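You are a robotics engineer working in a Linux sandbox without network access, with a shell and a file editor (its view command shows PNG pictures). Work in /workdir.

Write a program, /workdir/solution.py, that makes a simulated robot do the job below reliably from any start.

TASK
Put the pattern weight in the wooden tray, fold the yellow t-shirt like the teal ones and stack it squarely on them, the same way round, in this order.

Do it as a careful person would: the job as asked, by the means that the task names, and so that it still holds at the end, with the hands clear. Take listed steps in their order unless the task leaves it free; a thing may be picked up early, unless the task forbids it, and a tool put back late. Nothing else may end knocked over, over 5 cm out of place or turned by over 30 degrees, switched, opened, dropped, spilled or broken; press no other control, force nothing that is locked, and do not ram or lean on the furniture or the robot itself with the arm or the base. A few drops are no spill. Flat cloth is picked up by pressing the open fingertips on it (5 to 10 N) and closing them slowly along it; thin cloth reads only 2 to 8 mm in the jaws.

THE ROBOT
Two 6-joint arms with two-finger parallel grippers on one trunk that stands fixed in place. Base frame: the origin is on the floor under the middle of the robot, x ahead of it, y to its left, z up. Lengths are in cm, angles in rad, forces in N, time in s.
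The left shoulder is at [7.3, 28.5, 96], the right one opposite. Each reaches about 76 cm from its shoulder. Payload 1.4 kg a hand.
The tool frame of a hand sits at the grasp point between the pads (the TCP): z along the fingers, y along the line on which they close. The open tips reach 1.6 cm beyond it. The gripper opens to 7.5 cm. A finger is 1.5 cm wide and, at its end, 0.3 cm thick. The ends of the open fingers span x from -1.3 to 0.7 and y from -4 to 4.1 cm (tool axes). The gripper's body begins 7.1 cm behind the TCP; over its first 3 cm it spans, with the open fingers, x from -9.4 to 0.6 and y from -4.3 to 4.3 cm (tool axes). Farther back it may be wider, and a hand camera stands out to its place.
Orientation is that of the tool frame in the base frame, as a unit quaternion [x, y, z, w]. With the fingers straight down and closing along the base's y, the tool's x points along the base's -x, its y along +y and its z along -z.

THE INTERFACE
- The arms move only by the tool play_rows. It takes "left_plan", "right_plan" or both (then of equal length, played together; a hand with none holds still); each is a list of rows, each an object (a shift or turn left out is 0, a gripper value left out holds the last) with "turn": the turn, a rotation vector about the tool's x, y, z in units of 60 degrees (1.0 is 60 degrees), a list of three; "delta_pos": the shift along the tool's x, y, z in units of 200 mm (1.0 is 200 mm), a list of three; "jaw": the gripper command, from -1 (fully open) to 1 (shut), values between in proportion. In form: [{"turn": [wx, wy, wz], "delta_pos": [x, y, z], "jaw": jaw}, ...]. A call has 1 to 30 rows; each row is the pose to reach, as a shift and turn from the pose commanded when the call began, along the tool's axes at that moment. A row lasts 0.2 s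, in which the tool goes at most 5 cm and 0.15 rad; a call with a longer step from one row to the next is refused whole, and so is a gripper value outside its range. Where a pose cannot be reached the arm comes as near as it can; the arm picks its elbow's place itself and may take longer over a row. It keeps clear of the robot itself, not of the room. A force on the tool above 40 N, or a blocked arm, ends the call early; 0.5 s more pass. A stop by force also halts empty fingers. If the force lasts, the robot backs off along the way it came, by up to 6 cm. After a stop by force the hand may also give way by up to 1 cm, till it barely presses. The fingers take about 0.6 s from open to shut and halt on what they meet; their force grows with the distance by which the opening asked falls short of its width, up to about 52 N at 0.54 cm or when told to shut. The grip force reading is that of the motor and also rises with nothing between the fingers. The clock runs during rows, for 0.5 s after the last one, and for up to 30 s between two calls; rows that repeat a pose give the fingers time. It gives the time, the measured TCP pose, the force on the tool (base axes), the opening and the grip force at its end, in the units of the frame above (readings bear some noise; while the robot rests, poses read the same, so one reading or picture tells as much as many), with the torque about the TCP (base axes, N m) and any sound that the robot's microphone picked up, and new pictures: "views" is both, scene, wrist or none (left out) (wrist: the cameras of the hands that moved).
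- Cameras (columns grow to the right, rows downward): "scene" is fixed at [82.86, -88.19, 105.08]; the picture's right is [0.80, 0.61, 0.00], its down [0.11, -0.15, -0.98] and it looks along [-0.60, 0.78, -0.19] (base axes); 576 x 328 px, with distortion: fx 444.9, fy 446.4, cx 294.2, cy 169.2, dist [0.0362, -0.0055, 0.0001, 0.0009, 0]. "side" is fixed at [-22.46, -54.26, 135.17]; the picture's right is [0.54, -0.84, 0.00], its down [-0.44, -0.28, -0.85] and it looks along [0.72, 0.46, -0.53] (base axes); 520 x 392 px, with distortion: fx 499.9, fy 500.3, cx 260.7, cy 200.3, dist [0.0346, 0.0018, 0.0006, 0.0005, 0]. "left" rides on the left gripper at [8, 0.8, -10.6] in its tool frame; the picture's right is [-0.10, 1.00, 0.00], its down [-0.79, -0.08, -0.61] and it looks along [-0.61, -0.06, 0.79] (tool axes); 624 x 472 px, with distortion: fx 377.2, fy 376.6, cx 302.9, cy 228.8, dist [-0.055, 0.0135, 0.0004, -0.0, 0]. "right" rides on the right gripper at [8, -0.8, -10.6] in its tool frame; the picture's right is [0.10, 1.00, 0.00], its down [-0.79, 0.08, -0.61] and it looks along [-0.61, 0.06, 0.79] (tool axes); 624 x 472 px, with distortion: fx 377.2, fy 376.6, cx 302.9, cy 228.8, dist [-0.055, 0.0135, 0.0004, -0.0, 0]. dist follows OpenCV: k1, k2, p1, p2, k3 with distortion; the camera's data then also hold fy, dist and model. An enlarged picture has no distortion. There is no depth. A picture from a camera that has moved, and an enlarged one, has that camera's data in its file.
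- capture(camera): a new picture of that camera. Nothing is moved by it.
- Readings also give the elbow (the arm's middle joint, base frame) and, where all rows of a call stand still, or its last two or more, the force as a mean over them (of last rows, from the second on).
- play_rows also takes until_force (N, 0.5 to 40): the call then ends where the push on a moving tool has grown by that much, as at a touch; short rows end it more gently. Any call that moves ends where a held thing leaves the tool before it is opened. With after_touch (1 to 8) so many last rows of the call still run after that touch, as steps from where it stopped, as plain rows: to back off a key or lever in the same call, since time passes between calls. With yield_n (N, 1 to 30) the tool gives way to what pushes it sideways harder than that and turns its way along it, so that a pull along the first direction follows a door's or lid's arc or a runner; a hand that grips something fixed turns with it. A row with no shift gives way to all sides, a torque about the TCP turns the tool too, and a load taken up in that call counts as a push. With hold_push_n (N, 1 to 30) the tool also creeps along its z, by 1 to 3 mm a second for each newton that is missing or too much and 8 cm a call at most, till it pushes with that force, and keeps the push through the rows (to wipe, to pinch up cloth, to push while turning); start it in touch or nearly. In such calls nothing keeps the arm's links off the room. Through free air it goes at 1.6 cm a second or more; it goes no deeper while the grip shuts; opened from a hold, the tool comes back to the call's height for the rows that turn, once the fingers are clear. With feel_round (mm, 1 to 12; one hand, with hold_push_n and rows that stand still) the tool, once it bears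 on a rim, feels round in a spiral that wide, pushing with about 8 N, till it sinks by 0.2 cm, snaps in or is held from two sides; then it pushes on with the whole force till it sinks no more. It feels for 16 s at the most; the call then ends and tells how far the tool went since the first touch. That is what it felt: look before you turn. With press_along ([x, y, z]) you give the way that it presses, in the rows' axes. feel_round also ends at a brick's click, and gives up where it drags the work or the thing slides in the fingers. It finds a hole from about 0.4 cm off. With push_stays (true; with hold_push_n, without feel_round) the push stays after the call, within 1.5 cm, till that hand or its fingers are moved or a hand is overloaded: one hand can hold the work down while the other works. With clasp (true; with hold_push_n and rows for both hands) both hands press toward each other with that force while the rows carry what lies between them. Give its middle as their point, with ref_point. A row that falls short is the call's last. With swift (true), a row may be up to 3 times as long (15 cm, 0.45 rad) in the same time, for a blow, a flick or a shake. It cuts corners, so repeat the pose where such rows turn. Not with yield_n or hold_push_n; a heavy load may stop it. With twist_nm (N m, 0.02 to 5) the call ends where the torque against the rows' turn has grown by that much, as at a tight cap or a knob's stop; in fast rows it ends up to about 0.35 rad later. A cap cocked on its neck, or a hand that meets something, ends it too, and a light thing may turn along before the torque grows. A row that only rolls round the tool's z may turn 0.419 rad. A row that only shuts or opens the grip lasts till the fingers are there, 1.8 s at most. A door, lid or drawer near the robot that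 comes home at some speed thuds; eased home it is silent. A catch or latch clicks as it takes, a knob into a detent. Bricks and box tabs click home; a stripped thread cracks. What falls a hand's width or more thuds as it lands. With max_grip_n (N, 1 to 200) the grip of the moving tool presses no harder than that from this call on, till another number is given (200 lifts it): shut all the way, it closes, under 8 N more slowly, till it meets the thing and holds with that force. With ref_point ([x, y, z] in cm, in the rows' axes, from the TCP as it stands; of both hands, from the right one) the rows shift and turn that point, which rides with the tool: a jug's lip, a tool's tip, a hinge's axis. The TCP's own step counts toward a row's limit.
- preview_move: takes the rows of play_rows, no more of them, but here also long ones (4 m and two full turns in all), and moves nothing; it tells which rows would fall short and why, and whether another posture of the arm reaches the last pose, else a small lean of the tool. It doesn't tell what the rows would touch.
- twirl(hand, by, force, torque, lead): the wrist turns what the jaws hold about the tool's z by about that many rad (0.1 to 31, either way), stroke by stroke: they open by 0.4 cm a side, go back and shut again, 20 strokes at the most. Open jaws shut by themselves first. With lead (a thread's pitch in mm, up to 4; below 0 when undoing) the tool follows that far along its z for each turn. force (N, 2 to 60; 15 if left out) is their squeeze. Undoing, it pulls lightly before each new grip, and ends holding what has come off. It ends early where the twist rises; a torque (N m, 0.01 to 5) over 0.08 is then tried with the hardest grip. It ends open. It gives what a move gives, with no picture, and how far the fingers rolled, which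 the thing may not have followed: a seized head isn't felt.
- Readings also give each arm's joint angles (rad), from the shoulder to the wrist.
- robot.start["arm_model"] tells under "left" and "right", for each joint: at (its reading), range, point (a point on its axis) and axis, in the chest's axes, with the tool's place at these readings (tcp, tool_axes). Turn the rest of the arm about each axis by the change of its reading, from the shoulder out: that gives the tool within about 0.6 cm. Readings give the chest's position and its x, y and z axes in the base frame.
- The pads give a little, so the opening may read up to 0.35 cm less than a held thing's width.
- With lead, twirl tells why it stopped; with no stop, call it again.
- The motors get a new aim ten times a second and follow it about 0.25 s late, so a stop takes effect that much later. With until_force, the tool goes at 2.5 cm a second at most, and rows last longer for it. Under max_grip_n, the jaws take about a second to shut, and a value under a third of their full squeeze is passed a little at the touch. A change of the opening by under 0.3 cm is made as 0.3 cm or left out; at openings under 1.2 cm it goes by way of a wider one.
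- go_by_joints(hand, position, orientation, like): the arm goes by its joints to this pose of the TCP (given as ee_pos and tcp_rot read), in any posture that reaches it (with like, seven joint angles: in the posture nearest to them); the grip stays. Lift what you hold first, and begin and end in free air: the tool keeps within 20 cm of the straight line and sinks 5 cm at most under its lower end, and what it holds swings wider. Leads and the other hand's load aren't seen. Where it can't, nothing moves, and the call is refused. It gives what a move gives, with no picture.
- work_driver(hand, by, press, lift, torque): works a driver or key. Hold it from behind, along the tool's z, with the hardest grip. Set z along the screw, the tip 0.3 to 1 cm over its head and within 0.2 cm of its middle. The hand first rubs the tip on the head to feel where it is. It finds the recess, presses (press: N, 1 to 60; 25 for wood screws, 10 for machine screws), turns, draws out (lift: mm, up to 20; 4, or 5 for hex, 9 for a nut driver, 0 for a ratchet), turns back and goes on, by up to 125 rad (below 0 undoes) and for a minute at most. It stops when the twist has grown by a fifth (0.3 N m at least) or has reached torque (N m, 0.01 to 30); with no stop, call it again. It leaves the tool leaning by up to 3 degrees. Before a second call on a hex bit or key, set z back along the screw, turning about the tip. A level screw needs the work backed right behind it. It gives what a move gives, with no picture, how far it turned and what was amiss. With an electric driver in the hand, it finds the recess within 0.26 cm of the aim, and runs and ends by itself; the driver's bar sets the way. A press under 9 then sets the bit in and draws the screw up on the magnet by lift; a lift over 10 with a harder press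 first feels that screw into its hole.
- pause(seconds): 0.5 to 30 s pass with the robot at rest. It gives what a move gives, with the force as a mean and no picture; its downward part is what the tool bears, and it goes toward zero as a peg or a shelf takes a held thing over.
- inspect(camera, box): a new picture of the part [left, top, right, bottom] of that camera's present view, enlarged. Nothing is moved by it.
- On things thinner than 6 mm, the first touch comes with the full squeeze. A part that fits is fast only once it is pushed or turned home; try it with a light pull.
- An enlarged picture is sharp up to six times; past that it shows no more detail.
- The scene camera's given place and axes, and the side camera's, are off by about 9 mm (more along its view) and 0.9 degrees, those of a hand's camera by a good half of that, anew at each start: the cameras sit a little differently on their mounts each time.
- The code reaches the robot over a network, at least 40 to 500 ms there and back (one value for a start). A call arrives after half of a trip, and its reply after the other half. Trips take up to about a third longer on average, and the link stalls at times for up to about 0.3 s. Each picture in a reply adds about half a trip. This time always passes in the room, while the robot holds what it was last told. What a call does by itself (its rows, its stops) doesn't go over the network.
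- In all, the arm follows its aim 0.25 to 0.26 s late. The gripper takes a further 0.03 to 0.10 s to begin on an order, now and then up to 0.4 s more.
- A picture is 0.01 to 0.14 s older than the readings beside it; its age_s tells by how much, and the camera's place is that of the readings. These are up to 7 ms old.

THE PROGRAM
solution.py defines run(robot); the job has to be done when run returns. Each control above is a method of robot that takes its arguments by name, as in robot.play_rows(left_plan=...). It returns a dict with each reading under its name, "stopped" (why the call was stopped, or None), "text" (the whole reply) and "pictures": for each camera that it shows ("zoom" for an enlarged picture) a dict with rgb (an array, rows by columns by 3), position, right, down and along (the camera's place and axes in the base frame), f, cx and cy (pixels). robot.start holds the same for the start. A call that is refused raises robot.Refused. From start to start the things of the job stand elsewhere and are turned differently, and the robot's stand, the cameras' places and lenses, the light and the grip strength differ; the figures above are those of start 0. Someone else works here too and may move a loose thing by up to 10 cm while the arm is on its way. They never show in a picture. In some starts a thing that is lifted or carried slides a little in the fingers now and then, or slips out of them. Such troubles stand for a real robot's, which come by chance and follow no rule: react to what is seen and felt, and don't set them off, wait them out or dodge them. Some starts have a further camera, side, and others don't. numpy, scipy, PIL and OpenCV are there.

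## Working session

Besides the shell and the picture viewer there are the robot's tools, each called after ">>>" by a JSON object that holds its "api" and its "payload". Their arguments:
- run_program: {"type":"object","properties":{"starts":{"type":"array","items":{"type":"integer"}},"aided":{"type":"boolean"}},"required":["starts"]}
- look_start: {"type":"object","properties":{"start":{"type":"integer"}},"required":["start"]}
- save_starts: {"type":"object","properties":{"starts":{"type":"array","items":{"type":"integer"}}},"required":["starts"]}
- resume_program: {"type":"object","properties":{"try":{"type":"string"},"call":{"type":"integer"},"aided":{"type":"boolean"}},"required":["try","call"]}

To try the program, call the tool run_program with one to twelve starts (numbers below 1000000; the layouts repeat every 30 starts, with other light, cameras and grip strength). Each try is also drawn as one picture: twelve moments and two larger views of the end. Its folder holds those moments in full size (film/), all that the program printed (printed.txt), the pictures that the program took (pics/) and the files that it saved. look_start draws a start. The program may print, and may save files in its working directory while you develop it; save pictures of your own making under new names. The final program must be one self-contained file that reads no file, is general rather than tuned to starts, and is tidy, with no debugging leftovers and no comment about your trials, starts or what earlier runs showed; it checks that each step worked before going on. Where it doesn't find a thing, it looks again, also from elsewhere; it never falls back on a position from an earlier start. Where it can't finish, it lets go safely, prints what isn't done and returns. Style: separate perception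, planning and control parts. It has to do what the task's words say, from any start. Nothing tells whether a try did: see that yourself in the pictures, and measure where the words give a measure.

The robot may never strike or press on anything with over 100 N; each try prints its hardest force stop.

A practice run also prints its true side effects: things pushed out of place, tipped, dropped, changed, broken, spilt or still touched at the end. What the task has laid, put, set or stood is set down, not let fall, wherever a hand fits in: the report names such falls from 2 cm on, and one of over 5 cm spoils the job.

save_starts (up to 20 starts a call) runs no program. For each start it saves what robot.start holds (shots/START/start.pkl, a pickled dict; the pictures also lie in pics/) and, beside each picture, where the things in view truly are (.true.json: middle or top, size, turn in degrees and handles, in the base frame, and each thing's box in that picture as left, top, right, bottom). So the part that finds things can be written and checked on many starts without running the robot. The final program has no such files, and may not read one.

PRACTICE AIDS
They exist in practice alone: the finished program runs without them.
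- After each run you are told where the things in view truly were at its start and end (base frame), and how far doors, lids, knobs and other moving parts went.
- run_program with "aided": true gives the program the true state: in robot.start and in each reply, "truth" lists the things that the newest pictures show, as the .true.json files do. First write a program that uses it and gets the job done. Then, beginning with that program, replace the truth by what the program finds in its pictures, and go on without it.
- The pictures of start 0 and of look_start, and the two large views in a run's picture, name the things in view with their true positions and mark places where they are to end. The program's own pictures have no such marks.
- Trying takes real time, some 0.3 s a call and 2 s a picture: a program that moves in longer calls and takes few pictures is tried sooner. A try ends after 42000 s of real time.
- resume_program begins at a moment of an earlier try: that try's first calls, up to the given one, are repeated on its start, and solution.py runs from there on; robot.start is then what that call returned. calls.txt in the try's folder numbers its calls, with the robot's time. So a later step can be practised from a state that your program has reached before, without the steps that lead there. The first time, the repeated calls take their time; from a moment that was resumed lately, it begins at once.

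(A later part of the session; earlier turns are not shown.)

```bash
cd /workdir/dev; cat src/a_head.py src/b_kin.py
```

```text
"""Put the pattern weight in its tray, fold the yellow t-shirt and stack it on the teal ones.

Parts: geometry, perception (calibration, table map, things, shirt), planning, control and the job.
Lengths are in cm, angles in rad, and places in the robot's base frame.
"""
import itertools
import math
from dataclasses import dataclass

import cv2
import numpy as np
from scipy import ndimage, optimize, sparse
from scipy.spatial.transform import Rotation

HANDS = ('left', 'right')
SIDE = {'left': 1.0, 'right': -1.0}
TABLE_Z = 74.0
UP = np.array([0.0, 0.0, 1.0])


# ======================================================================================
# Geometry and arm kinematics
# ======================================================================================

SHOULDER = {hand: np.array([6.0, 30.0 * SIDE[hand], 96.0]) for hand in HANDS}
UPPER_ARM, FOREARM, WRIST = 26.4, (24.5, 6.0), 7.4
WRIST_TO_TCP = np.array([4.4, 0.0, 16.63])
JOINT_LOW = np.array([-2.58, -1.535, 0.035, -1.535, -1.535, -2.059])
JOINT_HIGH = np.array([2.58, 2.059, 3.054, 1.535, 1.535, 2.059])
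TOOL_AT_ZERO = np.array([[0.0, 0.0, 1.0], [0.0, 1.0, 0.0], [-1.0, 0.0, 0.0]])
TOOL_DOWN = np.diag([-1.0, 1.0, -1.0])
PLATE_FRONT, PLATE_TOP = 17.0, 90.0
TIP_Z = 1.6
JAW_OPEN = 7.5


def other_hand(hand):
    return 'right' if hand == 'left' else 'left'


def rot_x(a):
    c, s = math.cos(a), math.sin(a)
    return np.array([[1, 0, 0], [0, c, -s], [0, s, c]])


def rot_y(a):
    c, s = math.cos(a), math.sin(a)
    return np.array([[c, 0, s], [0, 1, 0], [-s, 0, c]])


def rot_z(a):
    c, s = math.cos(a), math.sin(a)
    return np.array([[c, -s, 0], [s, c, 0], [0, 0, 1]])


def rot_vec(vector):
    return cv2.Rodrigues(np.asarray(vector, float))[0]


def turn_between(first, second):
    """The rotation vector from one orientation to another, in the axes of the first."""
    return Rotation.from_matrix(first.T @ second).as_rotvec()


def heading(angle):
    return np.array([math.cos(angle), math.sin(angle)])


def bearing(vector):
    return math.atan2(vector[1], vector[0])


def length(vector):
    return float(np.linalg.norm(vector))


def unit(vector):
    return np.asarray(vector, float) / max(length(vector), 1e-9)


def wrap(angle, period=2 * math.pi):
    return (angle + period / 2) % period - period / 2


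def ease(s):
    return s * s * (3 - 2 * s)


def at_height(xy, height):
    """The point so far above the table."""
    return np.array([xy[0], xy[1], TABLE_Z + height])


@dataclass
class Frame:
    """A place and a direction on the table; local x is ahead and local y to the left."""
    origin: np.ndarray
    angle: float

    def world(self, local):
        return self.origin + np.asarray(local, float) @ rot_z(self.angle)[:2, :2].T

    def local(self, world):
        return (np.asarray(world, float) - self.origin) @ rot_z(self.angle)[:2, :2]


def arm_points(hand, q):
    """Tool place and axes, and the shoulder, elbow, forearm end and wrist, at joint angles q."""
    base = rot_z(q[0])
    shoulder = SHOULDER[hand] + 2.0 * base[:, 0]
    elbow = shoulder + UPPER_ARM * (base @ rot_y(q[1]))[:, 2]
    forearm_end = elbow + base @ rot_y(q[1] + q[2] - math.pi / 2) @ (FOREARM[0], 0, FOREARM[1])
    pitched = base @ rot_y(q[1] + q[2] + q[3] - math.pi / 2)
    wrist = forearm_end + WRIST * pitched[:, 0]
    axes = pitched @ rot_z(q[4]) @ rot_x(q[5]) @ TOOL_AT_ZERO
    return wrist + axes @ WRIST_TO_TCP, axes, np.array([shoulder, elbow, forearm_end, wrist])


def forward(hand, q):
    return arm_points(hand, q)[:2]


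def inverse(hand, place, axes):
    """Joint angles for a tool pose, or None where it is out of reach."""
    wrist = place - axes @ WRIST_TO_TCP - SHOULDER[hand]
    azimuth = bearing(wrist)
    hand_turn = rot_z(-azimuth) @ axes @ TOOL_AT_ZERO.T
    pitch = math.atan2(-hand_turn[2, 0], hand_turn[0, 0])
    out = math.hypot(wrist[0], wrist[1]) - 2.0 - WRIST * math.cos(pitch)
    up = wrist[2] + WRIST * math.sin(pitch)
    forearm = math.hypot(*FOREARM)
    cosine = (out * out + up * up - UPPER_ARM ** 2 - forearm ** 2) / (2 * UPPER_ARM * forearm)
    if abs(cosine) > 1:
        return None
    bend = math.acos(cosine)
    lift = math.atan2(out, up) - math.atan2(forearm * math.sin(bend), UPPER_ARM + forearm * cosine)
    elbow = bend + bearing(FOREARM)
    return np.array([azimuth, lift, elbow, pitch - lift - elbow + math.pi / 2,
                     math.asin(min(1.0, max(-1.0, hand_turn[1, 0]))),
                     math.atan2(-hand_turn[1, 2], hand_turn[1, 1])])


def joint_margin(q):
    """How far the joints are from their limits and the elbow from being stretched."""
    if q is None:
        return -1.0
    return min((q - JOINT_LOW).min(), (JOINT_HIGH - q).min(), q[2] - bearing(FOREARM) - 0.25)


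def read_joints(reply, hand):
    j, side = reply[hand + '_joint angles'], SIDE[hand]
    return np.array([-side * j[0], j[1], j[3], j[4], side * (j[5] - math.pi / 2), -side * j[6]])


def arm_balls(hand, q):
    """Centres and radii of balls that cover the arm, its gripper and its camera."""
    place, axes, (shoulder, elbow, forearm_end, wrist) = arm_points(hand, q)
    links = np.vstack([np.linspace(shoulder, elbow, 5), np.linspace(elbow, forearm_end, 6)[1:], wrist])
    tool = np.array([[0, 0, -0.5], [-1.5, 0, -4], [-4.4, 0, -9], [-4.4, 5, -8], [-4.4, -5, -8], [2, 0, -12], [8, 0, -11]])
    radii = [5.0] * 10 + [4.5] + [1.8, 3.5, 5.0, 3.5, 3.5, 2.5, 3.0]
    return np.vstack([links, place + tool @ axes.T]), np.array(radii)


def arm_gap(q_left, q_right):
    """The free distance between the two arms."""
    (a, ra), (b, rb) = arm_balls('left', q_left), arm_balls('right', q_right)
    return float((np.linalg.norm(a[:, None] - b, axis=2) - ra[:, None] - rb).min())


def body_gap(hand, q):
    """The free distance between the arm, from its forearm's end on, and the robot's mounting plate and pedestals."""
    centres, radii = (values[9:] for values in arm_balls(hand, q))
    plate = np.maximum(centres[:, 0] - radii - PLATE_FRONT, centres[:, 2] - radii - PLATE_TOP)
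    plate[-1] = max(plate[-1], min(centres[-1, 2] - 86.5, centres[-1, 0] - 15.0))
    pedestals = [np.maximum(np.linalg.norm(centres[:, :2] - foot[:2], axis=1) - 6.5, centres[:, 2] - 103.0) - radii
                 for foot in SHOULDER.values()]
    return float(np.min([plate, *pedestals]))


def is_free(hand, q, margin):
    """Whether these joint angles are within the limits by the margin, and clear of the robot's body."""
    return joint_margin(q) > margin and body_gap(hand, q) > 0
```

```bash
cd /workdir/dev; cat src/f_plan.py
```

```text
# ======================================================================================
# Planning: tool poses, paths and viewpoints
# ======================================================================================

class Unfinished(Exception):
    """A step of the job cannot be done."""


class Blocked(Exception):
    """A move cannot be made, or the robot ended it early."""


def mirrored(hand, degrees):
    """Joint angles from a posture given for both arms alike, with the azimuth counted inward."""
    side = SIDE[hand]
    return np.radians(degrees) * (-side, 1, 1, 1, side, side)


REST = (0, -25, 118, 70, 0, 0)
SURVEY = (((20, 20, 90, 65, 0, 0), (-20, 20, 90, 65, 0, 0)),
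          ((60, 20, 100, 80, 60, 35), (-40, 20, 70, 80, 0, 105)),
          ((70, 0, 85, 80, 40, 105), (-30, 0, 95, 80, 45, 80)),
          ((35, 35, 70, 75, -10, -50), (-40, 0, 85, 80, -20, -105)),
          ((35, 20, 60, 80, -40, -105), (-35, 0, 100, 80, -50, -70)),
          ((10, 10, 65, 80, -55, -105), (-20, 0, 70, 80, -60, -105)),
          ((-10, 0, 100, 80, -20, -105), (20, 20, 60, 80, -40, -105)),
          ((-5, 10, 100, 60, -30, -70), (20, 35, 70, 75, -10, -50)),
          ((15, 45, 55, 55, 15, 20), (50, 20, 100, 80, 55, 45)),
          ((5, 0, 100, 80, 0, 0), (65, 0, 85, 80, 50, 105)),
          ((28, 0, 100, 80, 40, 70), (15, 45, 55, 55, 15, 20)))
MAX_TILT = math.radians(42)
LEAST_GAP = 0.0


@dataclass
class Pose:
    """Where the fingertips are and how the tool is turned.

    The fingers lean by tilt toward the direction yaw; they close across it, and level unless there is a lean.
    """
    tip: np.ndarray
    yaw: float
    tilt: float
    lean: float = 0.0

    def axes(self):
        return rot_z(self.yaw) @ rot_y(-self.tilt) @ TOOL_DOWN @ rot_x(self.lean)

    def moved(self, shift):
        return Pose(self.tip + shift, self.yaw, self.tilt, self.lean)

    def toward(self, other, share):
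        return Pose(*(a + share * (b - a) for a, b in zip(vars(self).values(), vars(other).values())))


class Reach:
    """Finds joint angles and tool orientations for the calibrated arms."""

    def __init__(self, models):
        self.models = models

    def joints(self, hand, pose):
        axes = pose.axes()
        return self.models[hand].joints(pose.tip - TIP_Z * axes[:, 2], axes)

    def pose(self, hand, q):
        place, axes = self.models[hand].tool(q, 0)
        yaw, tilt, lean = Rotation.from_matrix(axes @ TOOL_DOWN).as_euler('ZYX')
        return Pose(place + TIP_Z * axes[:, 2], yaw, -tilt, -lean)

    def reaches(self, hand, pose):
        return is_free(hand, self.joints(hand, pose), 0.07)

    def clears_resting_arm(self, hand, pose):
        joints = {hand: self.joints(hand, pose), other_hand(hand): mirrored(other_hand(hand), REST)}
        return arm_gap(joints['left'], joints['right']) > 3

    @staticmethod
    def outward(hand, place):
        return bearing(place[:2] - SHOULDER[hand][:2])

    def upright(self, hand, tip, yaw=None, rises=(0.0,), most=MAX_TILT):
        """The least tilted pose at this place that can also be raised by the given heights, or None."""
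        yaw = self.outward(hand, tip) if yaw is None else yaw
        for tilt in sorted(np.arange(-0.4, most + 1e-6, 0.02), key=abs):
            pose = Pose(np.array(tip, float), yaw, tilt)
            if all(self.reaches(hand, pose.moved(rise * UP)) for rise in rises):
                return pose
        return None

    def across(self, hand, tip, closing, rises=(0.0,), slack=0.5):
        """An upright pose whose fingers close along this direction, give or take the slack, or None."""
        outward = self.outward(hand, tip)
        nearest = outward + wrap(closing + math.pi / 2 - outward, math.pi)
        options = []
        for turn in np.linspace(0, 1, 6) * np.clip(outward - nearest, -slack, slack):
            pose = self.upright(hand, tip, nearest + turn, rises)
            if pose:
                options.append((abs(pose.tilt) + 0.7 * abs(turn), pose))
        return min(options, key=lambda option: option[0])[1] if options else None

    def track(self, hand, tips, yaws, leans, first_tilt):
        """Poses along these places that start with the given tilt and then tilt smoothly and no more than they must."""
        needed = []
        for tip, yaw, lean in zip(tips, yaws, leans):
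            tilts = sorted(np.arange(-0.4, 1.5, 0.05), key=abs)
            needed.append(next((tilt for tilt in tilts if self.reaches(hand, Pose(tip, yaw, tilt, lean))), needed[-1] if needed else first_tilt))
        steps = np.arange(len(tips))
        needed, spread = np.array([first_tilt] + needed[1:]), 0.13 * np.abs(steps[:, None] - steps)
        tilts = np.maximum((needed - spread).max(1), 0) + np.minimum((needed + spread).min(1), 0)
        return [Pose(*values) for values in zip(tips, yaws, tilts, leans)]

    def eased(self, hand, pose):
        """Joint angles for a pose in free air, with the tool turned as little as it takes to get there."""
        outward = pose.yaw + wrap(self.outward(hand, pose.tip) - pose.yaw)
        for share, tilt in itertools.product(np.linspace(0, 1, 41), (max(pose.tilt, 1.5), -0.6)):
            q = self.joints(hand, pose.toward(Pose(pose.tip, outward, tilt), share))
            if is_free(hand, q, 0.03):
                return q
        raise Blocked(f'the {hand} hand cannot reach {np.round(pose.tip)}')


def lowest_point(hand, q):
    centres, radii = arm_balls(hand, q)
    return (centres[:, 2] - radii).min() - TABLE_Z


def joint_path(starts, goals, clearance):
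    """An eased path of joint angles per hand, raised where it would dip toward the table."""
    steps = 2
    for hand, goal in goals.items():
        way = length(forward(hand, goal)[0] - forward(hand, starts[hand])[0])
        steps = max(steps, math.ceil(way / 6), math.ceil(length(goal - starts[hand]) / 0.24))
    paths = {}
    for hand, goal in goals.items():
        floor = min(clearance, lowest_point(hand, goal), lowest_point(hand, starts[hand]))
        paths[hand] = []
        for i in range(steps):
            q = starts[hand] + ease((i + 1) / steps) * (goal - starts[hand])
            for _ in range(30):
                if lowest_point(hand, q) > floor - 0.01:
                    break
                q = q - (0, 0.015, 0.005, 0, 0, 0)
            paths[hand].append(q)
    return paths


def least_gap(starts, paths):
    steps = len(next(iter(paths.values())))
    return min(arm_gap(*(paths[hand][i] if hand in paths else starts[hand] for hand in HANDS)) for i in range(steps))


class Viewpoints:
    """Chooses arm postures from which the hand cameras see given places well."""

    def __init__(self, eyes, allowed):
        self.eyes, self.options = eyes, []
        rests = {hand: mirrored(hand, REST) for hand in HANDS}
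        postures = itertools.product(range(-50, 81, 10), ((0, 65), (0, 85), (0, 100), (20, 50), (20, 70), (20, 90), (40, 40), (40, 60), (55, 35)),
                                     (60, 80), range(-60, 61, 20), (-105, -70, -35, 0, 35, 70, 105))
        for (azimuth, arm, *wrist), hand in itertools.product(postures, HANDS):
            q = mirrored(hand, (azimuth, *arm, *wrist))
            place, axes = eyes.models[hand].tool(q, 0)
            shift, turn = eyes.mounts[hand]
            if (axes @ turn)[2, 2] < -0.8 and place[2] > TABLE_Z + 18 and allowed(arm_balls(hand, q)[0][10:]):
                if arm_gap(*{**rests, hand: q}.values()) > 5 and body_gap(hand, q) > 1:
                    self.options.append((hand, q, place + axes @ shift, axes @ turn))
        self.places, self.axes = (np.array([option[i] for option in self.options]) for i in (2, 3))
        self.is_left = np.array([option[0] == 'left' for option in self.options])

    def quality(self, points):
        """How well each option sees each point, from 0 to 1."""
        offsets = points - self.places[:, None]
        local, distance = offsets @ self.axes, np.linalg.norm(offsets, axis=-1)
        visible = np.zeros(distance.shape, bool)
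        for hand, own in zip(HANDS, (self.is_left, ~self.is_left)):
            free = np.pad(~grown(self.eyes.grippers[hand], 16)[10:-10, 10:-10], 10)
            pixels = (local[own] / np.maximum(local[own][..., 2:], 1e-3)) @ self.eyes.lenses[hand].T
            visible[own] = free[np.clip(pixels[..., 1], 0, free.shape[0] - 1).astype(int),
                                np.clip(pixels[..., 0], 0, free.shape[1] - 1).astype(int)]
        return visible * np.clip((-offsets[..., 2] / distance - 0.6) / 0.4, 0, 1) * np.minimum(1, 42 / distance)

    def choose(self, centre, radius, count, hands=HANDS):
        """So many postures, from different places, that together cover this disc on the table."""
        grid = np.array(list(itertools.product(np.linspace(-1, 1, 13), repeat=2)))
        points = np.array([at_height(centre + radius * g, 1.0) for g in grid if length(g) <= 1.01])
        quality = self.quality(points) * np.array([option[0] in hands for option in self.options])[:, None]
        covered, fresh, chosen = np.zeros(len(points)), np.ones(len(quality)), []
        for _ in range(count):
            best = int(np.argmax(fresh * ((1 - np.exp(-1.5 * quality)) @ np.exp(-1.5 * covered))))
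            covered += quality[best]
            fresh *= np.clip(np.linalg.norm(self.places - self.places[best], axis=1) / 9, 0, 1)
            chosen.append(self.options[best][:2])
        return chosen


def reach_distance(hand, places):
    return np.linalg.norm(np.asarray(places)[..., :2] - SHOULDER[hand][:2], axis=-1)


class Terrain:
    """A coarse grid of the table, for carrying something low and around what lies there."""
    STEP = 2.0

    def __init__(self, table, obstacles):
        """Each obstacle is a function that gives the distance to it, and its height."""
        self.places = np.stack(np.meshgrid(np.arange(10, 80, self.STEP), np.arange(-70, 60, self.STEP), indexing='ij'), -1)
        self.edge = table.local(self.places)[..., 0]
        distances = np.array([distance(self.places) for distance, _ in obstacles])
        self.room = np.minimum(distances.min(0), self.edge)
        self.heights = np.max([height * np.clip((7.5 - d) / 3, 0, 1) for d, (_, height) in zip(distances, obstacles)], axis=0)

    def cell(self, place):
        return int(np.linalg.norm(self.places - place, axis=-1).argmin())

    def handover(self, start):
        """A free spot that both hands reach with ease."""
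        far = np.max([reach_distance(hand, self.places) for hand in HANDS], axis=0)
        cost = np.maximum(far, 50) + 0.15 * np.linalg.norm(self.places - start, axis=-1) + 6 * np.maximum(7 - self.room, 0)
        return self.places.reshape(-1, 2)[cost.argmin()]

    def route(self, hand, start, goal):
        """Places from start to goal, and the height that has to be cleared at each."""
        out = reach_distance(hand, self.places)
        cost = (1 + 2 * self.heights + 5 * np.maximum(4 - self.edge, 0) + 3 * np.maximum(out - 59, 0) + 3 * np.maximum(24 - out, 0)).ravel()
        index = np.arange(cost.size).reshape(out.shape)
        links = [(index[:-1], index[1:], 1.0), (index[:, :-1], index[:, 1:], 1.0),
                 (index[:-1, :-1], index[1:, 1:], 1.41), (index[:-1, 1:], index[1:, :-1], 1.41)]
        a, b, size = (np.concatenate([np.broadcast_to(link[i], link[0].shape).ravel() for link in links]) for i in range(3))
        graph = sparse.csr_matrix((size * (cost[a] + cost[b]), (a, b)), shape=(cost.size,) * 2)
        previous = sparse.csgraph.dijkstra(graph, directed=False, indices=self.cell(goal), return_predecessors=True)[1]
        cells = [self.cell(start)]
        while previous[cells[-1]] >= 0:
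            cells.append(previous[cells[-1]])
        places = np.vstack([start, start, self.places.reshape(-1, 2)[cells[1:-1]], goal, goal])
        places[1:-1] = ndimage.uniform_filter1d(places, 3, axis=0)[1:-1]
        return places, self.heights.ravel()[[self.cell(place) for place in places]]


def choose_site(table, obstacles):
    """Where to spread the shirt: a frame at the middle of its near end that points along it."""
    body = np.array(list(itertools.product(np.linspace(-1, PATTERN.LENGTH + 1, 8), np.linspace(-14, 14, 7))))
    sleeves = np.array(list(itertools.product((9, 16, 22, 29), (-21, -17, 17, 21))))
    best = []
    for x, y, angle in itertools.product(np.arange(25, 46, 1.0), np.arange(-30, 31, 1.5), np.radians(np.arange(-50, 51, 10))):
        site = Frame(np.array([x, y]), angle)
        far = max(reach_distance(hand, site.world([(PATTERN.LENGTH - 4, 9 * SIDE[hand]), (27, 0), (0, -12 * SIDE[hand])])).max() for hand in HANDS)
        near = min(reach_distance(hand, site.world((0, 11 * SIDE[hand]))) for hand in HANDS)
        cost = far + 1.5 * max(28 - near, 0) + 12 * abs(wrap(angle - table.angle))
        for points, weight in ((site.world(body), 8.0), (site.world(sleeves), 2.0)):
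            room = min(table.local(points)[:, 0].min(), *(box.distance(points).min() for box in obstacles))
            cost += weight * max(1.5 - room, 0)
        best.append((cost, site))
    return min(best, key=lambda option: option[0])[1]


def far_corners(patch):
    """Two points of a heap that stick out and lie far apart."""
    points, _ = patch.rim(0.5)
    around = cv2.filter2D(patch.mask.astype(np.float32), -1, disc(3.5 * patch.chart.scale) / disc(3.5 * patch.chart.scale).sum())
    sharp = 0.5 - patch.chart.sample(around, points)
    score = np.linalg.norm(points[:, None] - points, axis=-1) + 25 * (sharp[:, None] + sharp)
    return points[list(np.unravel_index(score.argmax(), score.shape))]
```

```bash
cd /workdir/dev; cat src/g_ctrl.py
```

```text
# ======================================================================================
# Control: moving the arms
# ======================================================================================

class Arms:
    """Plays paths of joint angles, making up for the joints' friction and the wrists' slowness."""
    FRICTION = np.radians([0.38, 1.2, 1.0, 0.9, 0.68, 0.6])
    LEAD = np.array([0.0, 0.0, 0.0, 0.8, 0.6, 0.7])

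    def __init__(self, robot):
        self.robot, self.reply = robot, robot.start
        self.reach = Reach({hand: ArmModel(hand) for hand in HANDS})
        self.q = {hand: read_joints(self.reply, hand) for hand in HANDS}
        self.aim, self.sent, self.pose, self.adrift = {}, {}, {}, set()
        self.way = {hand: np.zeros(6) for hand in HANDS}
        self.drive = {hand: np.zeros(6) for hand in HANDS}
        self.friction = {hand: self.FRICTION.copy() for hand in HANDS}
        for hand in HANDS:
            self.restart(hand)

    def take(self, reply):
        self.reply = reply
        for hand in HANDS:
            q = read_joints(reply, hand)
            self.way[hand] = np.clip(self.way[hand] + (q - self.q[hand]) / 0.01, -1, 1)
            self.q[hand] = q

    def restart(self, hand):
        """Go on from the measured pose, as the commanded one is known only roughly."""
        self.aim[hand], self.sent[hand], self.drive[hand] = self.q[hand], forward(hand, self.q[hand]), np.zeros(6)
        self.pose[hand] = self.reach.pose(hand, self.q[hand])
        self.adrift.add(hand)

    def anchor(self, hand):
        """In free air, make the robot's commanded pose the one that is assumed here."""
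        place, axes = self.sent[hand]
        try:
            self.take(self.robot.go_by_joints(hand=hand, position=place.tolist(), like=list(self.reply[hand + '_joint angles']),
                                              orientation=Rotation.from_matrix(axes).as_quat().tolist()))
        except self.robot.Refused:
            return
        if self.reply['stopped']:
            self.restart(hand)
        else:
            self.adrift.discard(hand)

    def tip(self, hand):
        place, axes = self.reach.models[hand].tool(self.q[hand], self.way[hand])
        return place + TIP_Z * axes[:, 2]

    def opening(self, hand):
        return self.reply[hand + '_gripper_width']

    def commands(self, hand, path):
        """The joint angles to ask for so that the arm follows this path."""
        before, asked = self.aim[hand], []
        drive = self.drive[hand]
        for q, after in zip(path, path[1:] + path[-1:]):
            drive = np.clip(drive + (q - before) / 0.005, -1, 1)
            wanted = q + drive * self.friction[hand] + self.LEAD * np.clip(after - q, -0.2, 0.2)
            asked.append(np.clip(wanted, JOINT_LOW + (0, 0, 0.35, 0, 0, 0) + 0.01, JOINT_HIGH - 0.01))
            before = q
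        self.aim[hand], self.drive[hand] = path[-1], drive
        return asked

    def play(self, paths, openings=None, settle=0, **options):
        """Follow a list of joint angles per hand, one for each row; openings gives the jaws' gap per row."""
        if least_gap(self.aim, paths) < min(LEAST_GAP, arm_gap(*(self.aim[hand] for hand in HANDS)) - 0.5):
            raise Blocked('the arms would meet')
        paths = {hand: list(path) + [path[-1]] * settle for hand, path in paths.items()}
        asked = {hand: [forward(hand, q) for q in self.commands(hand, path)] for hand, path in paths.items()}
        rows, before = [], {hand: self.sent[hand] for hand in paths}
        for i in range(len(next(iter(paths.values())))):
            steps = {hand: (asked[hand][i][0] - before[hand][0], turn_between(before[hand][1], asked[hand][i][1])) for hand in paths}
            parts = max(max(math.ceil(length(shift) / 14.5), math.ceil(length(turn) / 0.43), 1) for shift, turn in steps.values())
            for share in np.arange(1, parts + 1) / parts:
                poses = {hand: (before[hand][0] + share * shift, before[hand][1] @ rot_vec(share * turn))
                         for hand, (shift, turn) in steps.items()}
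                rows.append((poses, openings[i] if openings and i < len(openings) else None))
            before = rows[-1][0]
        for first in range(0, len(rows), 30):
            last = first + 30 >= len(rows)
            self.send(rows[first:first + 30], {key: value for key, value in options.items() if last or key != 'views'})

    def send(self, rows, options):
        plans = {}
        for hand in rows[0][0]:
            place, axes = self.sent[hand]
            plan = plans[hand + '_plan'] = []
            for poses, opening in rows:
                plan.append({'delta_pos': ((poses[hand][0] - place) @ axes / 20).tolist(),
                             'turn': (turn_between(axes, poses[hand][1]) / (math.pi / 3)).tolist()})
                if opening is not None:
                    plan[-1]['jaw'] = 1 - 2 * float(opening) / JAW_OPEN
        self.take(self.robot.play_rows(**plans, swift=True, **options))
        self.sent.update(rows[-1][0])
        if self.reply['stopped'] or 'out of reach' in self.reply['text']:
            for hand in rows[0][0]:
                self.restart(hand)
            raise Blocked(self.reply['stopped'] or 'a pose is out of reach')

    def learn_friction(self):
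        """After a long move that has settled: shift the friction estimates by part of what is left over."""
        for hand in HANDS:
            left_over = (self.aim[hand] - self.q[hand]) * np.trunc(self.drive[hand])
            self.friction[hand] = np.clip(self.friction[hand] + 0.25 * np.clip(left_over, -0.008, 0.008),
                                          0.4 * self.FRICTION, 1.8 * self.FRICTION)

    def travel(self, goals, opening=None, clearance=10.0, **options):
        """Go through free air to these joint angles, one arm after the other where they would meet."""
        orders = [[goals]] + [[{hand: goals[hand]} for hand in order] for order in itertools.permutations(goals)]
        plans = []
        for order in orders:
            now, legs, gap = dict(self.aim), [], 3.0
            for leg in order:
                legs.append(joint_path(now, leg, clearance))
                gap = min(gap, least_gap(now, legs[-1]))
                now.update(leg)
            plans.append((gap, legs))
        for paths in max(plans, key=lambda plan: plan[0])[1]:
            self.play(paths, [opening], **options)

    def go(self, poses, opening=None, **options):
        """Travel to these poses."""
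        self.travel({hand: self.reach.eased(hand, pose) for hand, pose in poses.items()}, opening, **options)
        self.pose.update(poses)

    def follow(self, tracks, openings=None, **options):
        """Pass through a list of poses per hand, one for each row."""
        self.play({hand: [self.reach.eased(hand, pose) for pose in track] for hand, track in tracks.items()}, openings, **options)
        self.pose.update({hand: track[-1] for hand, track in tracks.items()})

    def slide(self, poses, speed=20.0, opening=None, **options):
        """Move in a straight line to these poses."""
        way = max(max(length(pose.tip - self.pose[hand].tip), 20 * length(turn_between(pose.axes(), self.pose[hand].axes())))
                  for hand, pose in poses.items())
        steps = max(2, math.ceil(way / speed / 0.2))
        self.follow({hand: straight(self.pose[hand], pose, steps) for hand, pose in poses.items()}, [opening], **options)

    def glide(self, stations, speed, openings=None, **options):
        """Pass smoothly through stations (place, yaw, lean) per hand, with the tilt chosen on the way."""
        keys = {hand: np.array([[*tip, yaw, lean] for tip, yaw, lean in
                                [(self.pose[hand].tip, self.pose[hand].yaw, self.pose[hand].lean), *own]])
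                for hand, own in stations.items()}
        legs = np.max([np.linalg.norm(np.diff(key, axis=0) * (1, 1, 1, 15, 10), axis=1) for key in keys.values()], axis=0)
        run = np.concatenate([[0], np.cumsum(legs + 1e-6)])
        steps = math.ceil(run[-1] / speed / 0.2) + 2
        pace = np.cumsum(np.minimum(np.minimum(np.arange(steps), np.arange(steps)[::-1]) + 0.7, 2.0))
        tracks = {}
        for hand, key in keys.items():
            values = np.column_stack([np.interp(np.append(0, pace) / pace[-1] * run[-1], run, column) for column in key.T])
            tracks[hand] = self.reach.track(hand, values[:, :3], values[:, 3], values[:, 4], self.pose[hand].tilt)[1:]
        self.follow(tracks, openings, **options)

    def shift(self, hands, shift, speed=20.0, **options):
        self.slide({hand: self.pose[hand].moved(shift) for hand in hands}, speed, **options)

    def jaws(self, hands, opening, **options):
        self.play({hand: [self.aim[hand]] for hand in hands}, [opening], **options)

    def rest(self, hands=HANDS, opening=JAW_OPEN):
        goals = {hand: mirrored(hand, REST) for hand in hands}
        goals = {hand: q for hand, q in goals.items() if length(q - self.aim[hand]) > 0.02}
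        if goals:
            self.travel(goals, opening)
        for hand in self.adrift.intersection(hands):
            self.anchor(hand)

    def view(self, hand):
        return View(hand, self.reply['pictures'][hand], self.q[hand], self.way[hand], self.q[other_hand(hand)])


def straight(start, end, steps):
    return [start.toward(end, ease((i + 1) / steps)) for i in range(steps)]
```

```bash
cd /workdir/dev; cat x4.py
```

```text
def shirt_truth():
    t = DEV.truth.get('yellow t-shirt'); return t and (t['lies_open'], round(t['top_z'] - 74, 1))
class Cloth:
    def __init__(self, bench, P):
        self.bench, self.arms, self.reach, self.P = bench, bench.arms, bench.reach, P
        self.site = choose_site(bench.table, [bench.tray, bench.pile]); log('site', self.site)
        self.centre = self.site.world((19, 0)); self.res = []
    def paint(self, F, pts=None):
        if hasattr(self.arms.robot, 'paint'): self.arms.robot.paint(F.world(PATTERN.outline if pts is None else pts))
    def look(self, tag, centre=None, radius=26, count=5, angle=None, height=0.4, hands=HANDS):
        b = self.bench
        chart = b.chart(self.centre if centre is None else centre, radius, count, height, 6, hands)
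        b.cloth = Patch(chart, find_cloth(chart, [(b.weight, WEIGHT_RADIUS + 1)]))
        dump_chart(chart, tag); self.score = 0
        if angle is not None:
            self.frame, self.score = PATTERN.fit(b.cloth, angle + np.radians(np.arange(-54, 55, 6)))
            self.res.append((shirt_truth()[0], round(self.score)))
        log('LOOK', tag, shirt_truth(), 'area', round(b.cloth.area), 'score', round(self.score), getattr(self, 'frame', None))
        return b.cloth
    def pinch(self, spots, w, rise=6.0, press=1.0, slack=0.5, poses=None):
        arms = self.arms
        poses = poses or {h: self.reach.across(h, at_height(p, 0), closing, (-1, rise), slack) or self.reach.upright(h, at_height(p, 0), None, (-1, rise), most=0.9) for h, (p, closing) in spots.items()}
        log('PINCH', {h: (p.tip[:2], round(math.degrees(p.yaw)), round(math.degrees(p.tilt))) for h, p in poses.items()})
        arms.rest([h for h in HANDS if h not in poses])
        arms.go({h: p.moved(rise * UP) for h, p in poses.items()}, w, settle=1)
        arms.follow({h: straight(p.moved(rise * UP), p.moved(1.2 * UP), 3) + [p.moved(z * UP) for z in (0.7, 0.1, -press / 2, -press, -press)] for h, p in poses.items()})
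        arms.follow({h: [p.moved((-press - 0.2 * i) * UP) for i in (1, 0, 1, 0)] for h, p in poses.items()}, [w * 0.5, 0.0], views='wrist')
        return poses
    def stations(self, pts, d, yaws):
        return {h: [(at_height(self.site.world((u, SIDE[h] * d / 2)), z), self.site.angle + yaws[h], 0.0) for u, z in pts] for h in HANDS}
    def limit(self, us, z, d, most):
        for u in us:
            if all(self.reach.upright(h, s[0][0], s[0][1], most=most) for h, s in self.stations([(u, z)], d, dict(left=-0.2, right=0.2)).items()): return u
        return us[-1]
    def release(self, hands, w, onward=None):
        self.arms.jaws(hands, w, views='wrist')
        self.arms.shift(hands, 10 * UP, 30)
    def relay(self, spots, drag, drop, heap=False, last=True):
        arms, P = self.arms, self.P; w = P['w']
        poses = self.pinch(spots, w, 10.0 if heap else 6.0)
        gap = poses['left'].tip - poses['right'].tip; d = length(gap)
        yaws = {h: np.clip(wrap(poses[h].yaw - bearing(gap) + math.pi / 2), -0.5, 0.5) for h in HANDS}
        H = drop + 4; d = max(d - 0.5, 16)
        edge = -self.bench.table.local(self.site.origin)[0]
        if drag: u0, u1 = self.limit(np.arange(min(edge + 60, drop + 12), 20, -1.0), H, d, 1.35), 38.5 - drop
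        else: u0, u1 = self.limit(np.arange(max(edge - 1, -4), 10, 1.0), H, d, 1.0), self.limit(np.arange(drop, 20, -0.5), 0, d, MAX_TILT)
        if not last: u1 = self.limit(np.arange(min(u1, self.limit(np.arange(40, 20, -0.5), 0, 23, 0.55) - 39), 5, 0.5), 0, d, 0.5)
        log('LAY', u0, u1, H, yaws)
        top = self.stations([(u0, H)], d, yaws)
        arms.glide({h: [(poses[h].tip + (10 if heap else 4) * UP, poses[h].yaw, 0.0)] + top[h] for h in HANDS}, 35, settle=1)
        for _ in range(8):
            meas = length(arms.tip('left') - arms.tip('right'))
            if d - meas > 1.2: break
            d += 3.5; arms.glide(self.stations([(u0, H)], d, yaws), 20, views='both')
        d = meas + 0.3; log('d', d, 'HANG', DEV.truth.get('yellow t-shirt'))
        s = np.sign(u1 - u0)
        arms.glide(self.stations([(u0 + s * 0.5, drop + 1), (u1 - s * 2.5, 1.5), (u1, 0.0)], d, yaws), P['v'], settle=1)
        self.release(HANDS, w)
    def corner(self, F, along, y, w, limit, ins=1.2, mid=19.0):
        c = self.bench.cloth; x, side = along * heading(F.angle), np.sign(y) * heading(F.angle + math.pi / 2)
        start = c.exit(F.world((mid, y)), x, 24) - ins * x
        return c.exit(start, side, limit) - (w / 2 - 0.4) * side
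    def two(self, pts):
        pts = sorted(pts, key=lambda p: -self.site.local(p)[1]); c = bearing(pts[0] - pts[1])
        return {'left': (pts[0], c), 'right': (pts[1], c)}
    def hem(self): return self.two([self.corner(self.frame, -1, s * 10.5, self.P['w'], 7) for s in (1, -1)])
    def shoulders(self): return self.two([self.corner(self.frame, 1, s * 9.5, self.P['w'], 3.5, 1.3, 26) for s in (1, -1)])
    def best(self, p, closing, goal, lean):
        opts = []
        for h in HANDS:
            a = self.reach.across(h, at_height(p, 0), closing, (-1, 6))
            if not a or not self.reach.clears_resting_arm(h, a): continue
            sgn = np.sign((goal - p) @ heading(a.yaw + math.pi / 2))
            for share in (1, 0.6, 0.3, 0):
                e = [t for t in np.arange(-0.4, MAX_TILT, 0.05) if self.reach.reaches(h, Pose(at_height(goal, 1), a.yaw, t, -sgn * lean * share)) and self.reach.clears_resting_arm(h, Pose(at_height(goal, 1), a.yaw, t, -sgn * lean * share))]
                if e:
                    opts.append((abs(a.tilt) + min(map(abs, e)) + 2 * abs(wrap(a.yaw + math.pi / 2 - closing, math.pi)) + 1 - share + 0.003 * reach_distance(h, p), h, a, lean * share)); break
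        return min(opts, key=lambda o: o[0])[1:]
    def arc(self, poses, goals, ends, speed, lean=0.0, share=0.75, **options):
        st = {}
        for h, p in poses.items():
            a, b = p.tip[:2], goals[h]; top = max(share * length(b - a) / 2, 2.5)
            sgn = np.sign((b - a) @ heading(p.yaw + math.pi / 2))
            st[h] = [(at_height(a + (b - a) * (1 - math.cos(t * math.pi)) / 2, top * math.sin(t * math.pi) + ends * t), p.yaw, -sgn * lean * t) for t in np.linspace(0, 1, 9)[1:]]
        self.arms.glide(st, speed, settle=1, **options)
    def side_over(self, s, part):
        F, c, w = self.frame, self.bench.cloth, self.P['wf']; side = s * heading(F.angle + math.pi / 2)
        p = self.corner(F, -1, s * 10.5, w, 7, self.P['hin']) if part == 'hem' else c.exit(F.world((self.P['sx'], s * 8)), side) - (w / 2 - 0.4) * side
        x, y = F.local(p) * (1, s); fold = 8.0 if part == 'hem' else 8.6
        goal = F.world((x, s * (2 * fold - (y - w / 2) + 0.5)))
        h, pose, lean = self.best(p, bearing(side), goal, self.P['lean']); log('FOLD', part, s, x, y, h, lean)
        self.arc(self.pinch(None, w, poses={h: pose}), {h: goal}, 1.0, 16, lean)
        self.release([h], 2.0)
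    def strip(self):
        c, F = self.bench.cloth, self.frame; L = F.local(c.outline); self.ends = np.percentile(L[:, 0], [1, 99])
        log('strip', self.ends, fit_box(c.outline))
    def half_over(self, by_collar):
        F, w = self.frame, 3.5; self.strip(); fold = self.ends[1] - 19.0
        pts = [self.corner(F, 1 if by_collar else -1, s * 6.0, w, 2.0 if self.P.get('neck') else 5.0, self.P['ins']) for s in (1, -1)]
        poses = self.pinch(self.two(pts), w); goals = {}
        for h, p in poses.items():
            x, y = F.local(p.tip[:2]); goals[h] = F.world((2 * fold - x if by_collar else min(2 * fold - x - 1, self.ends[1] - 3.5), y))
        self.arc(poses, goals, 1.3, 22)
        if self.P.get('sweep'):
            self.arms.jaws(HANDS, 2.0); self.arms.shift(HANDS, np.append(-5 * heading(F.angle), -0.3), 8, views='wrist'); self.arms.shift(HANDS, 10 * UP, 30)
        else: self.release(HANDS, 3.0)
        return F.world((fold + 9.5 * (-1 if by_collar else 1), 0))
    def pile(self):
        b = self.bench; chart = b.chart(b.pile.frame.origin, 12, 3, 3.5, 8, ('right',)); dump_chart(chart, 'pile')
        box = fit_box(chart.outline(find_teal(chart))); a = math.radians(DEV.truth['folded teal t-shirt']['yaw'] + 90)
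        log('pile', box, DEV.truth['folded teal t-shirt']); return Frame(box.frame.origin, a)
    def carry(self, middle, out, target, out_end, size):
        """pinch the packet's edge in the direction out; it ends on the target with that edge toward out_end"""
        arms, c, w, h = self.arms, self.bench.cloth, self.P['wc'], 'right'
        p = c.exit(middle, heading(out)) - (w / 2 - 0.5) * heading(out)
        start = target.origin - (size / 2 + 0.5) * heading(out_end); end = target.origin + (size / 2 - 1.0) * heading(out_end)
        opts = []
        for yaw, turn in itertools.product((wrap(out + math.pi / 2), wrap(out - math.pi / 2)), self.turns):
            a = self.reach.upright(h, at_height(p, 0), yaw, (-1, 6), most=0.5); e = self.reach.upright(h, at_height(end, 5), yaw + turn)
            if a and e and abs(yaw - self.reach.outward(h, p)) < 2.2 and abs(yaw + turn - self.reach.outward(h, end)) < 2.2: opts.append((abs(a.tilt) + abs(e.tilt), a, turn))
        _, pose, turn = min(opts, key=lambda o: o[0]); log('CARRY', math.degrees(turn), start, end)
        self.pinch(None, w, 7.0, poses={h: pose}); y0, y1 = pose.yaw, pose.yaw + turn; top = size + 4.1 + 1.5
        arms.glide({h: [(pose.tip + 2 * UP, y0, 0.0), (at_height(p - (size - 5) * heading(out), size), y0, 0.0), (at_height(p - (size - 5) * heading(out), top), y0, 0.0)]}, 20, views='both')
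        arms.glide({h: [(at_height(start, top), y1, 0.0)]}, 25, settle=2, views='both')
        sgn = np.sign(heading(out_end) @ heading(y1 + math.pi / 2))
        arms.glide({h: [(at_height(start + 0.5 * heading(out_end), top - 2), y1, 0.0), (at_height(end - 1.5 * heading(out_end), 6.5), y1, -sgn * self.P['lc']), (at_height(end, 5.2), y1, -sgn * self.P['lc'])]}, 16, settle=1)
        self.release([h], 3.5)
VAR = {k: i for i, k in enumerate((6, 7, 10, 11, 14, 15, 16, 19, 21, 24, 25, 26))}
PS = [dict(f='a', v=25), dict(f='a', v=45, sweep=1, L2=1), dict(f='a', v=25, neck=1, L2=1, L3=1, ins=0.7), dict(f='b', v=25, L2=1, L3=1), dict(f='b', v=45, L2=1, L3=1, lc=0.5), dict(f='b', v=15, wf=4.0, L2=1),
      dict(f='d', v=25, lean=0.0, L2=1), dict(f='d', v=45, lc=0.6, L2=1, hin=4.0), dict(f='d', v=25, L2=1, L3=1, lc=0.6, wc=5.0), dict(f='a', v=15, sweep=1, neck=1, L2=1, sx=25.5), dict(f='b', v=35, wc=5.0, hin=4.0), dict(f='d', v=35, L2=1, L3=1, sx=28.5)]
def body(robot):
    k = int(os.environ.get('K', VAR.get(DEV.layout, 0)))
    P = {**dict(w=4.0, wf=3.0, wc=4.0, lean=0.6, lc=0.0, ins=1.1, hin=1.5, sx=27.0), **PS[k]}
    print(k, *PS[k].values()); log(P)
    b = Bench(robot); b.survey()
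    if not hasattr(robot, 'paint'): WeightStep(b).run()
    else: robot.weight = False
    C = Cloth(b, P); S = C.site; back = Frame(S.world((38.5, 0)), S.angle + math.pi)
    cloth = C.look('heap', b.cloth.middle, 15, 3)
    C.relay(C.two([cloth.inner_point(p, 1.2) for p in far_corners(cloth)]), True, 37.5, True, False)
    C.paint(Frame(S.world((34, 0)), back.angle)); C.look('r0', S.world((16, 0)), angle=back.angle); now = S
    C.relay(C.hem(), True, 37.3); C.paint(now); C.look('r1', angle=now.angle)
    if P.get('L2'): C.relay(C.shoulders(), False, 34.2); C.look('r2', angle=now.angle)
    if P.get('L3'): C.relay(C.hem(), True, 37.3); C.look('r3', angle=now.angle)
    print(C.res)
    for s in (1, -1):
        C.side_over(s, 'sleeve'); C.look('s%d' % s, radius=23, count=3); C.side_over(s, 'hem')
    C.paint(now, [(0, 9), (36, 9), (38.5, 4), (38.5, -4), (36, -9), (0, -9)])
    C.look('strip', radius=23, count=4)
    m = C.half_over(P['f'] == 'a')
    C.paint(Frame(m, now.angle), [(9.5, 9), (9.5, -9), (-9.5, -9), (-9.5, 9)])
    c = C.look('half', m, 14, 3, height=1.2); target = C.pile(); box = fit_box(c.outline); F = C.frame; log('packet', box)
    a = F.angle + wrap(box.frame.angle - F.angle, math.pi / 2)
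    if P['f'] == 'd':
        C.turns = [wrap(target.angle - a)]; C.carry(box.frame.origin, a - math.pi / 2, target, target.angle + math.pi / 2, 18.0)
    else:
        t = wrap(target.angle - S.angle - wrap(a - S.angle, math.pi)); C.turns = [t + math.pi, t - math.pi]
        C.carry(box.frame.origin, a if P['f'] == 'a' else a + math.pi, target, target.angle + math.pi, 19.0)
    C.paint(target, [(9.5, 9), (9.5, -9), (-9.5, -9), (-9.5, 9)])
    C.look('end', target.origin, 14, 3, height=5.0, hands=('right',)); b.arms.rest()
def run(robot): devrun(robot, body)
```

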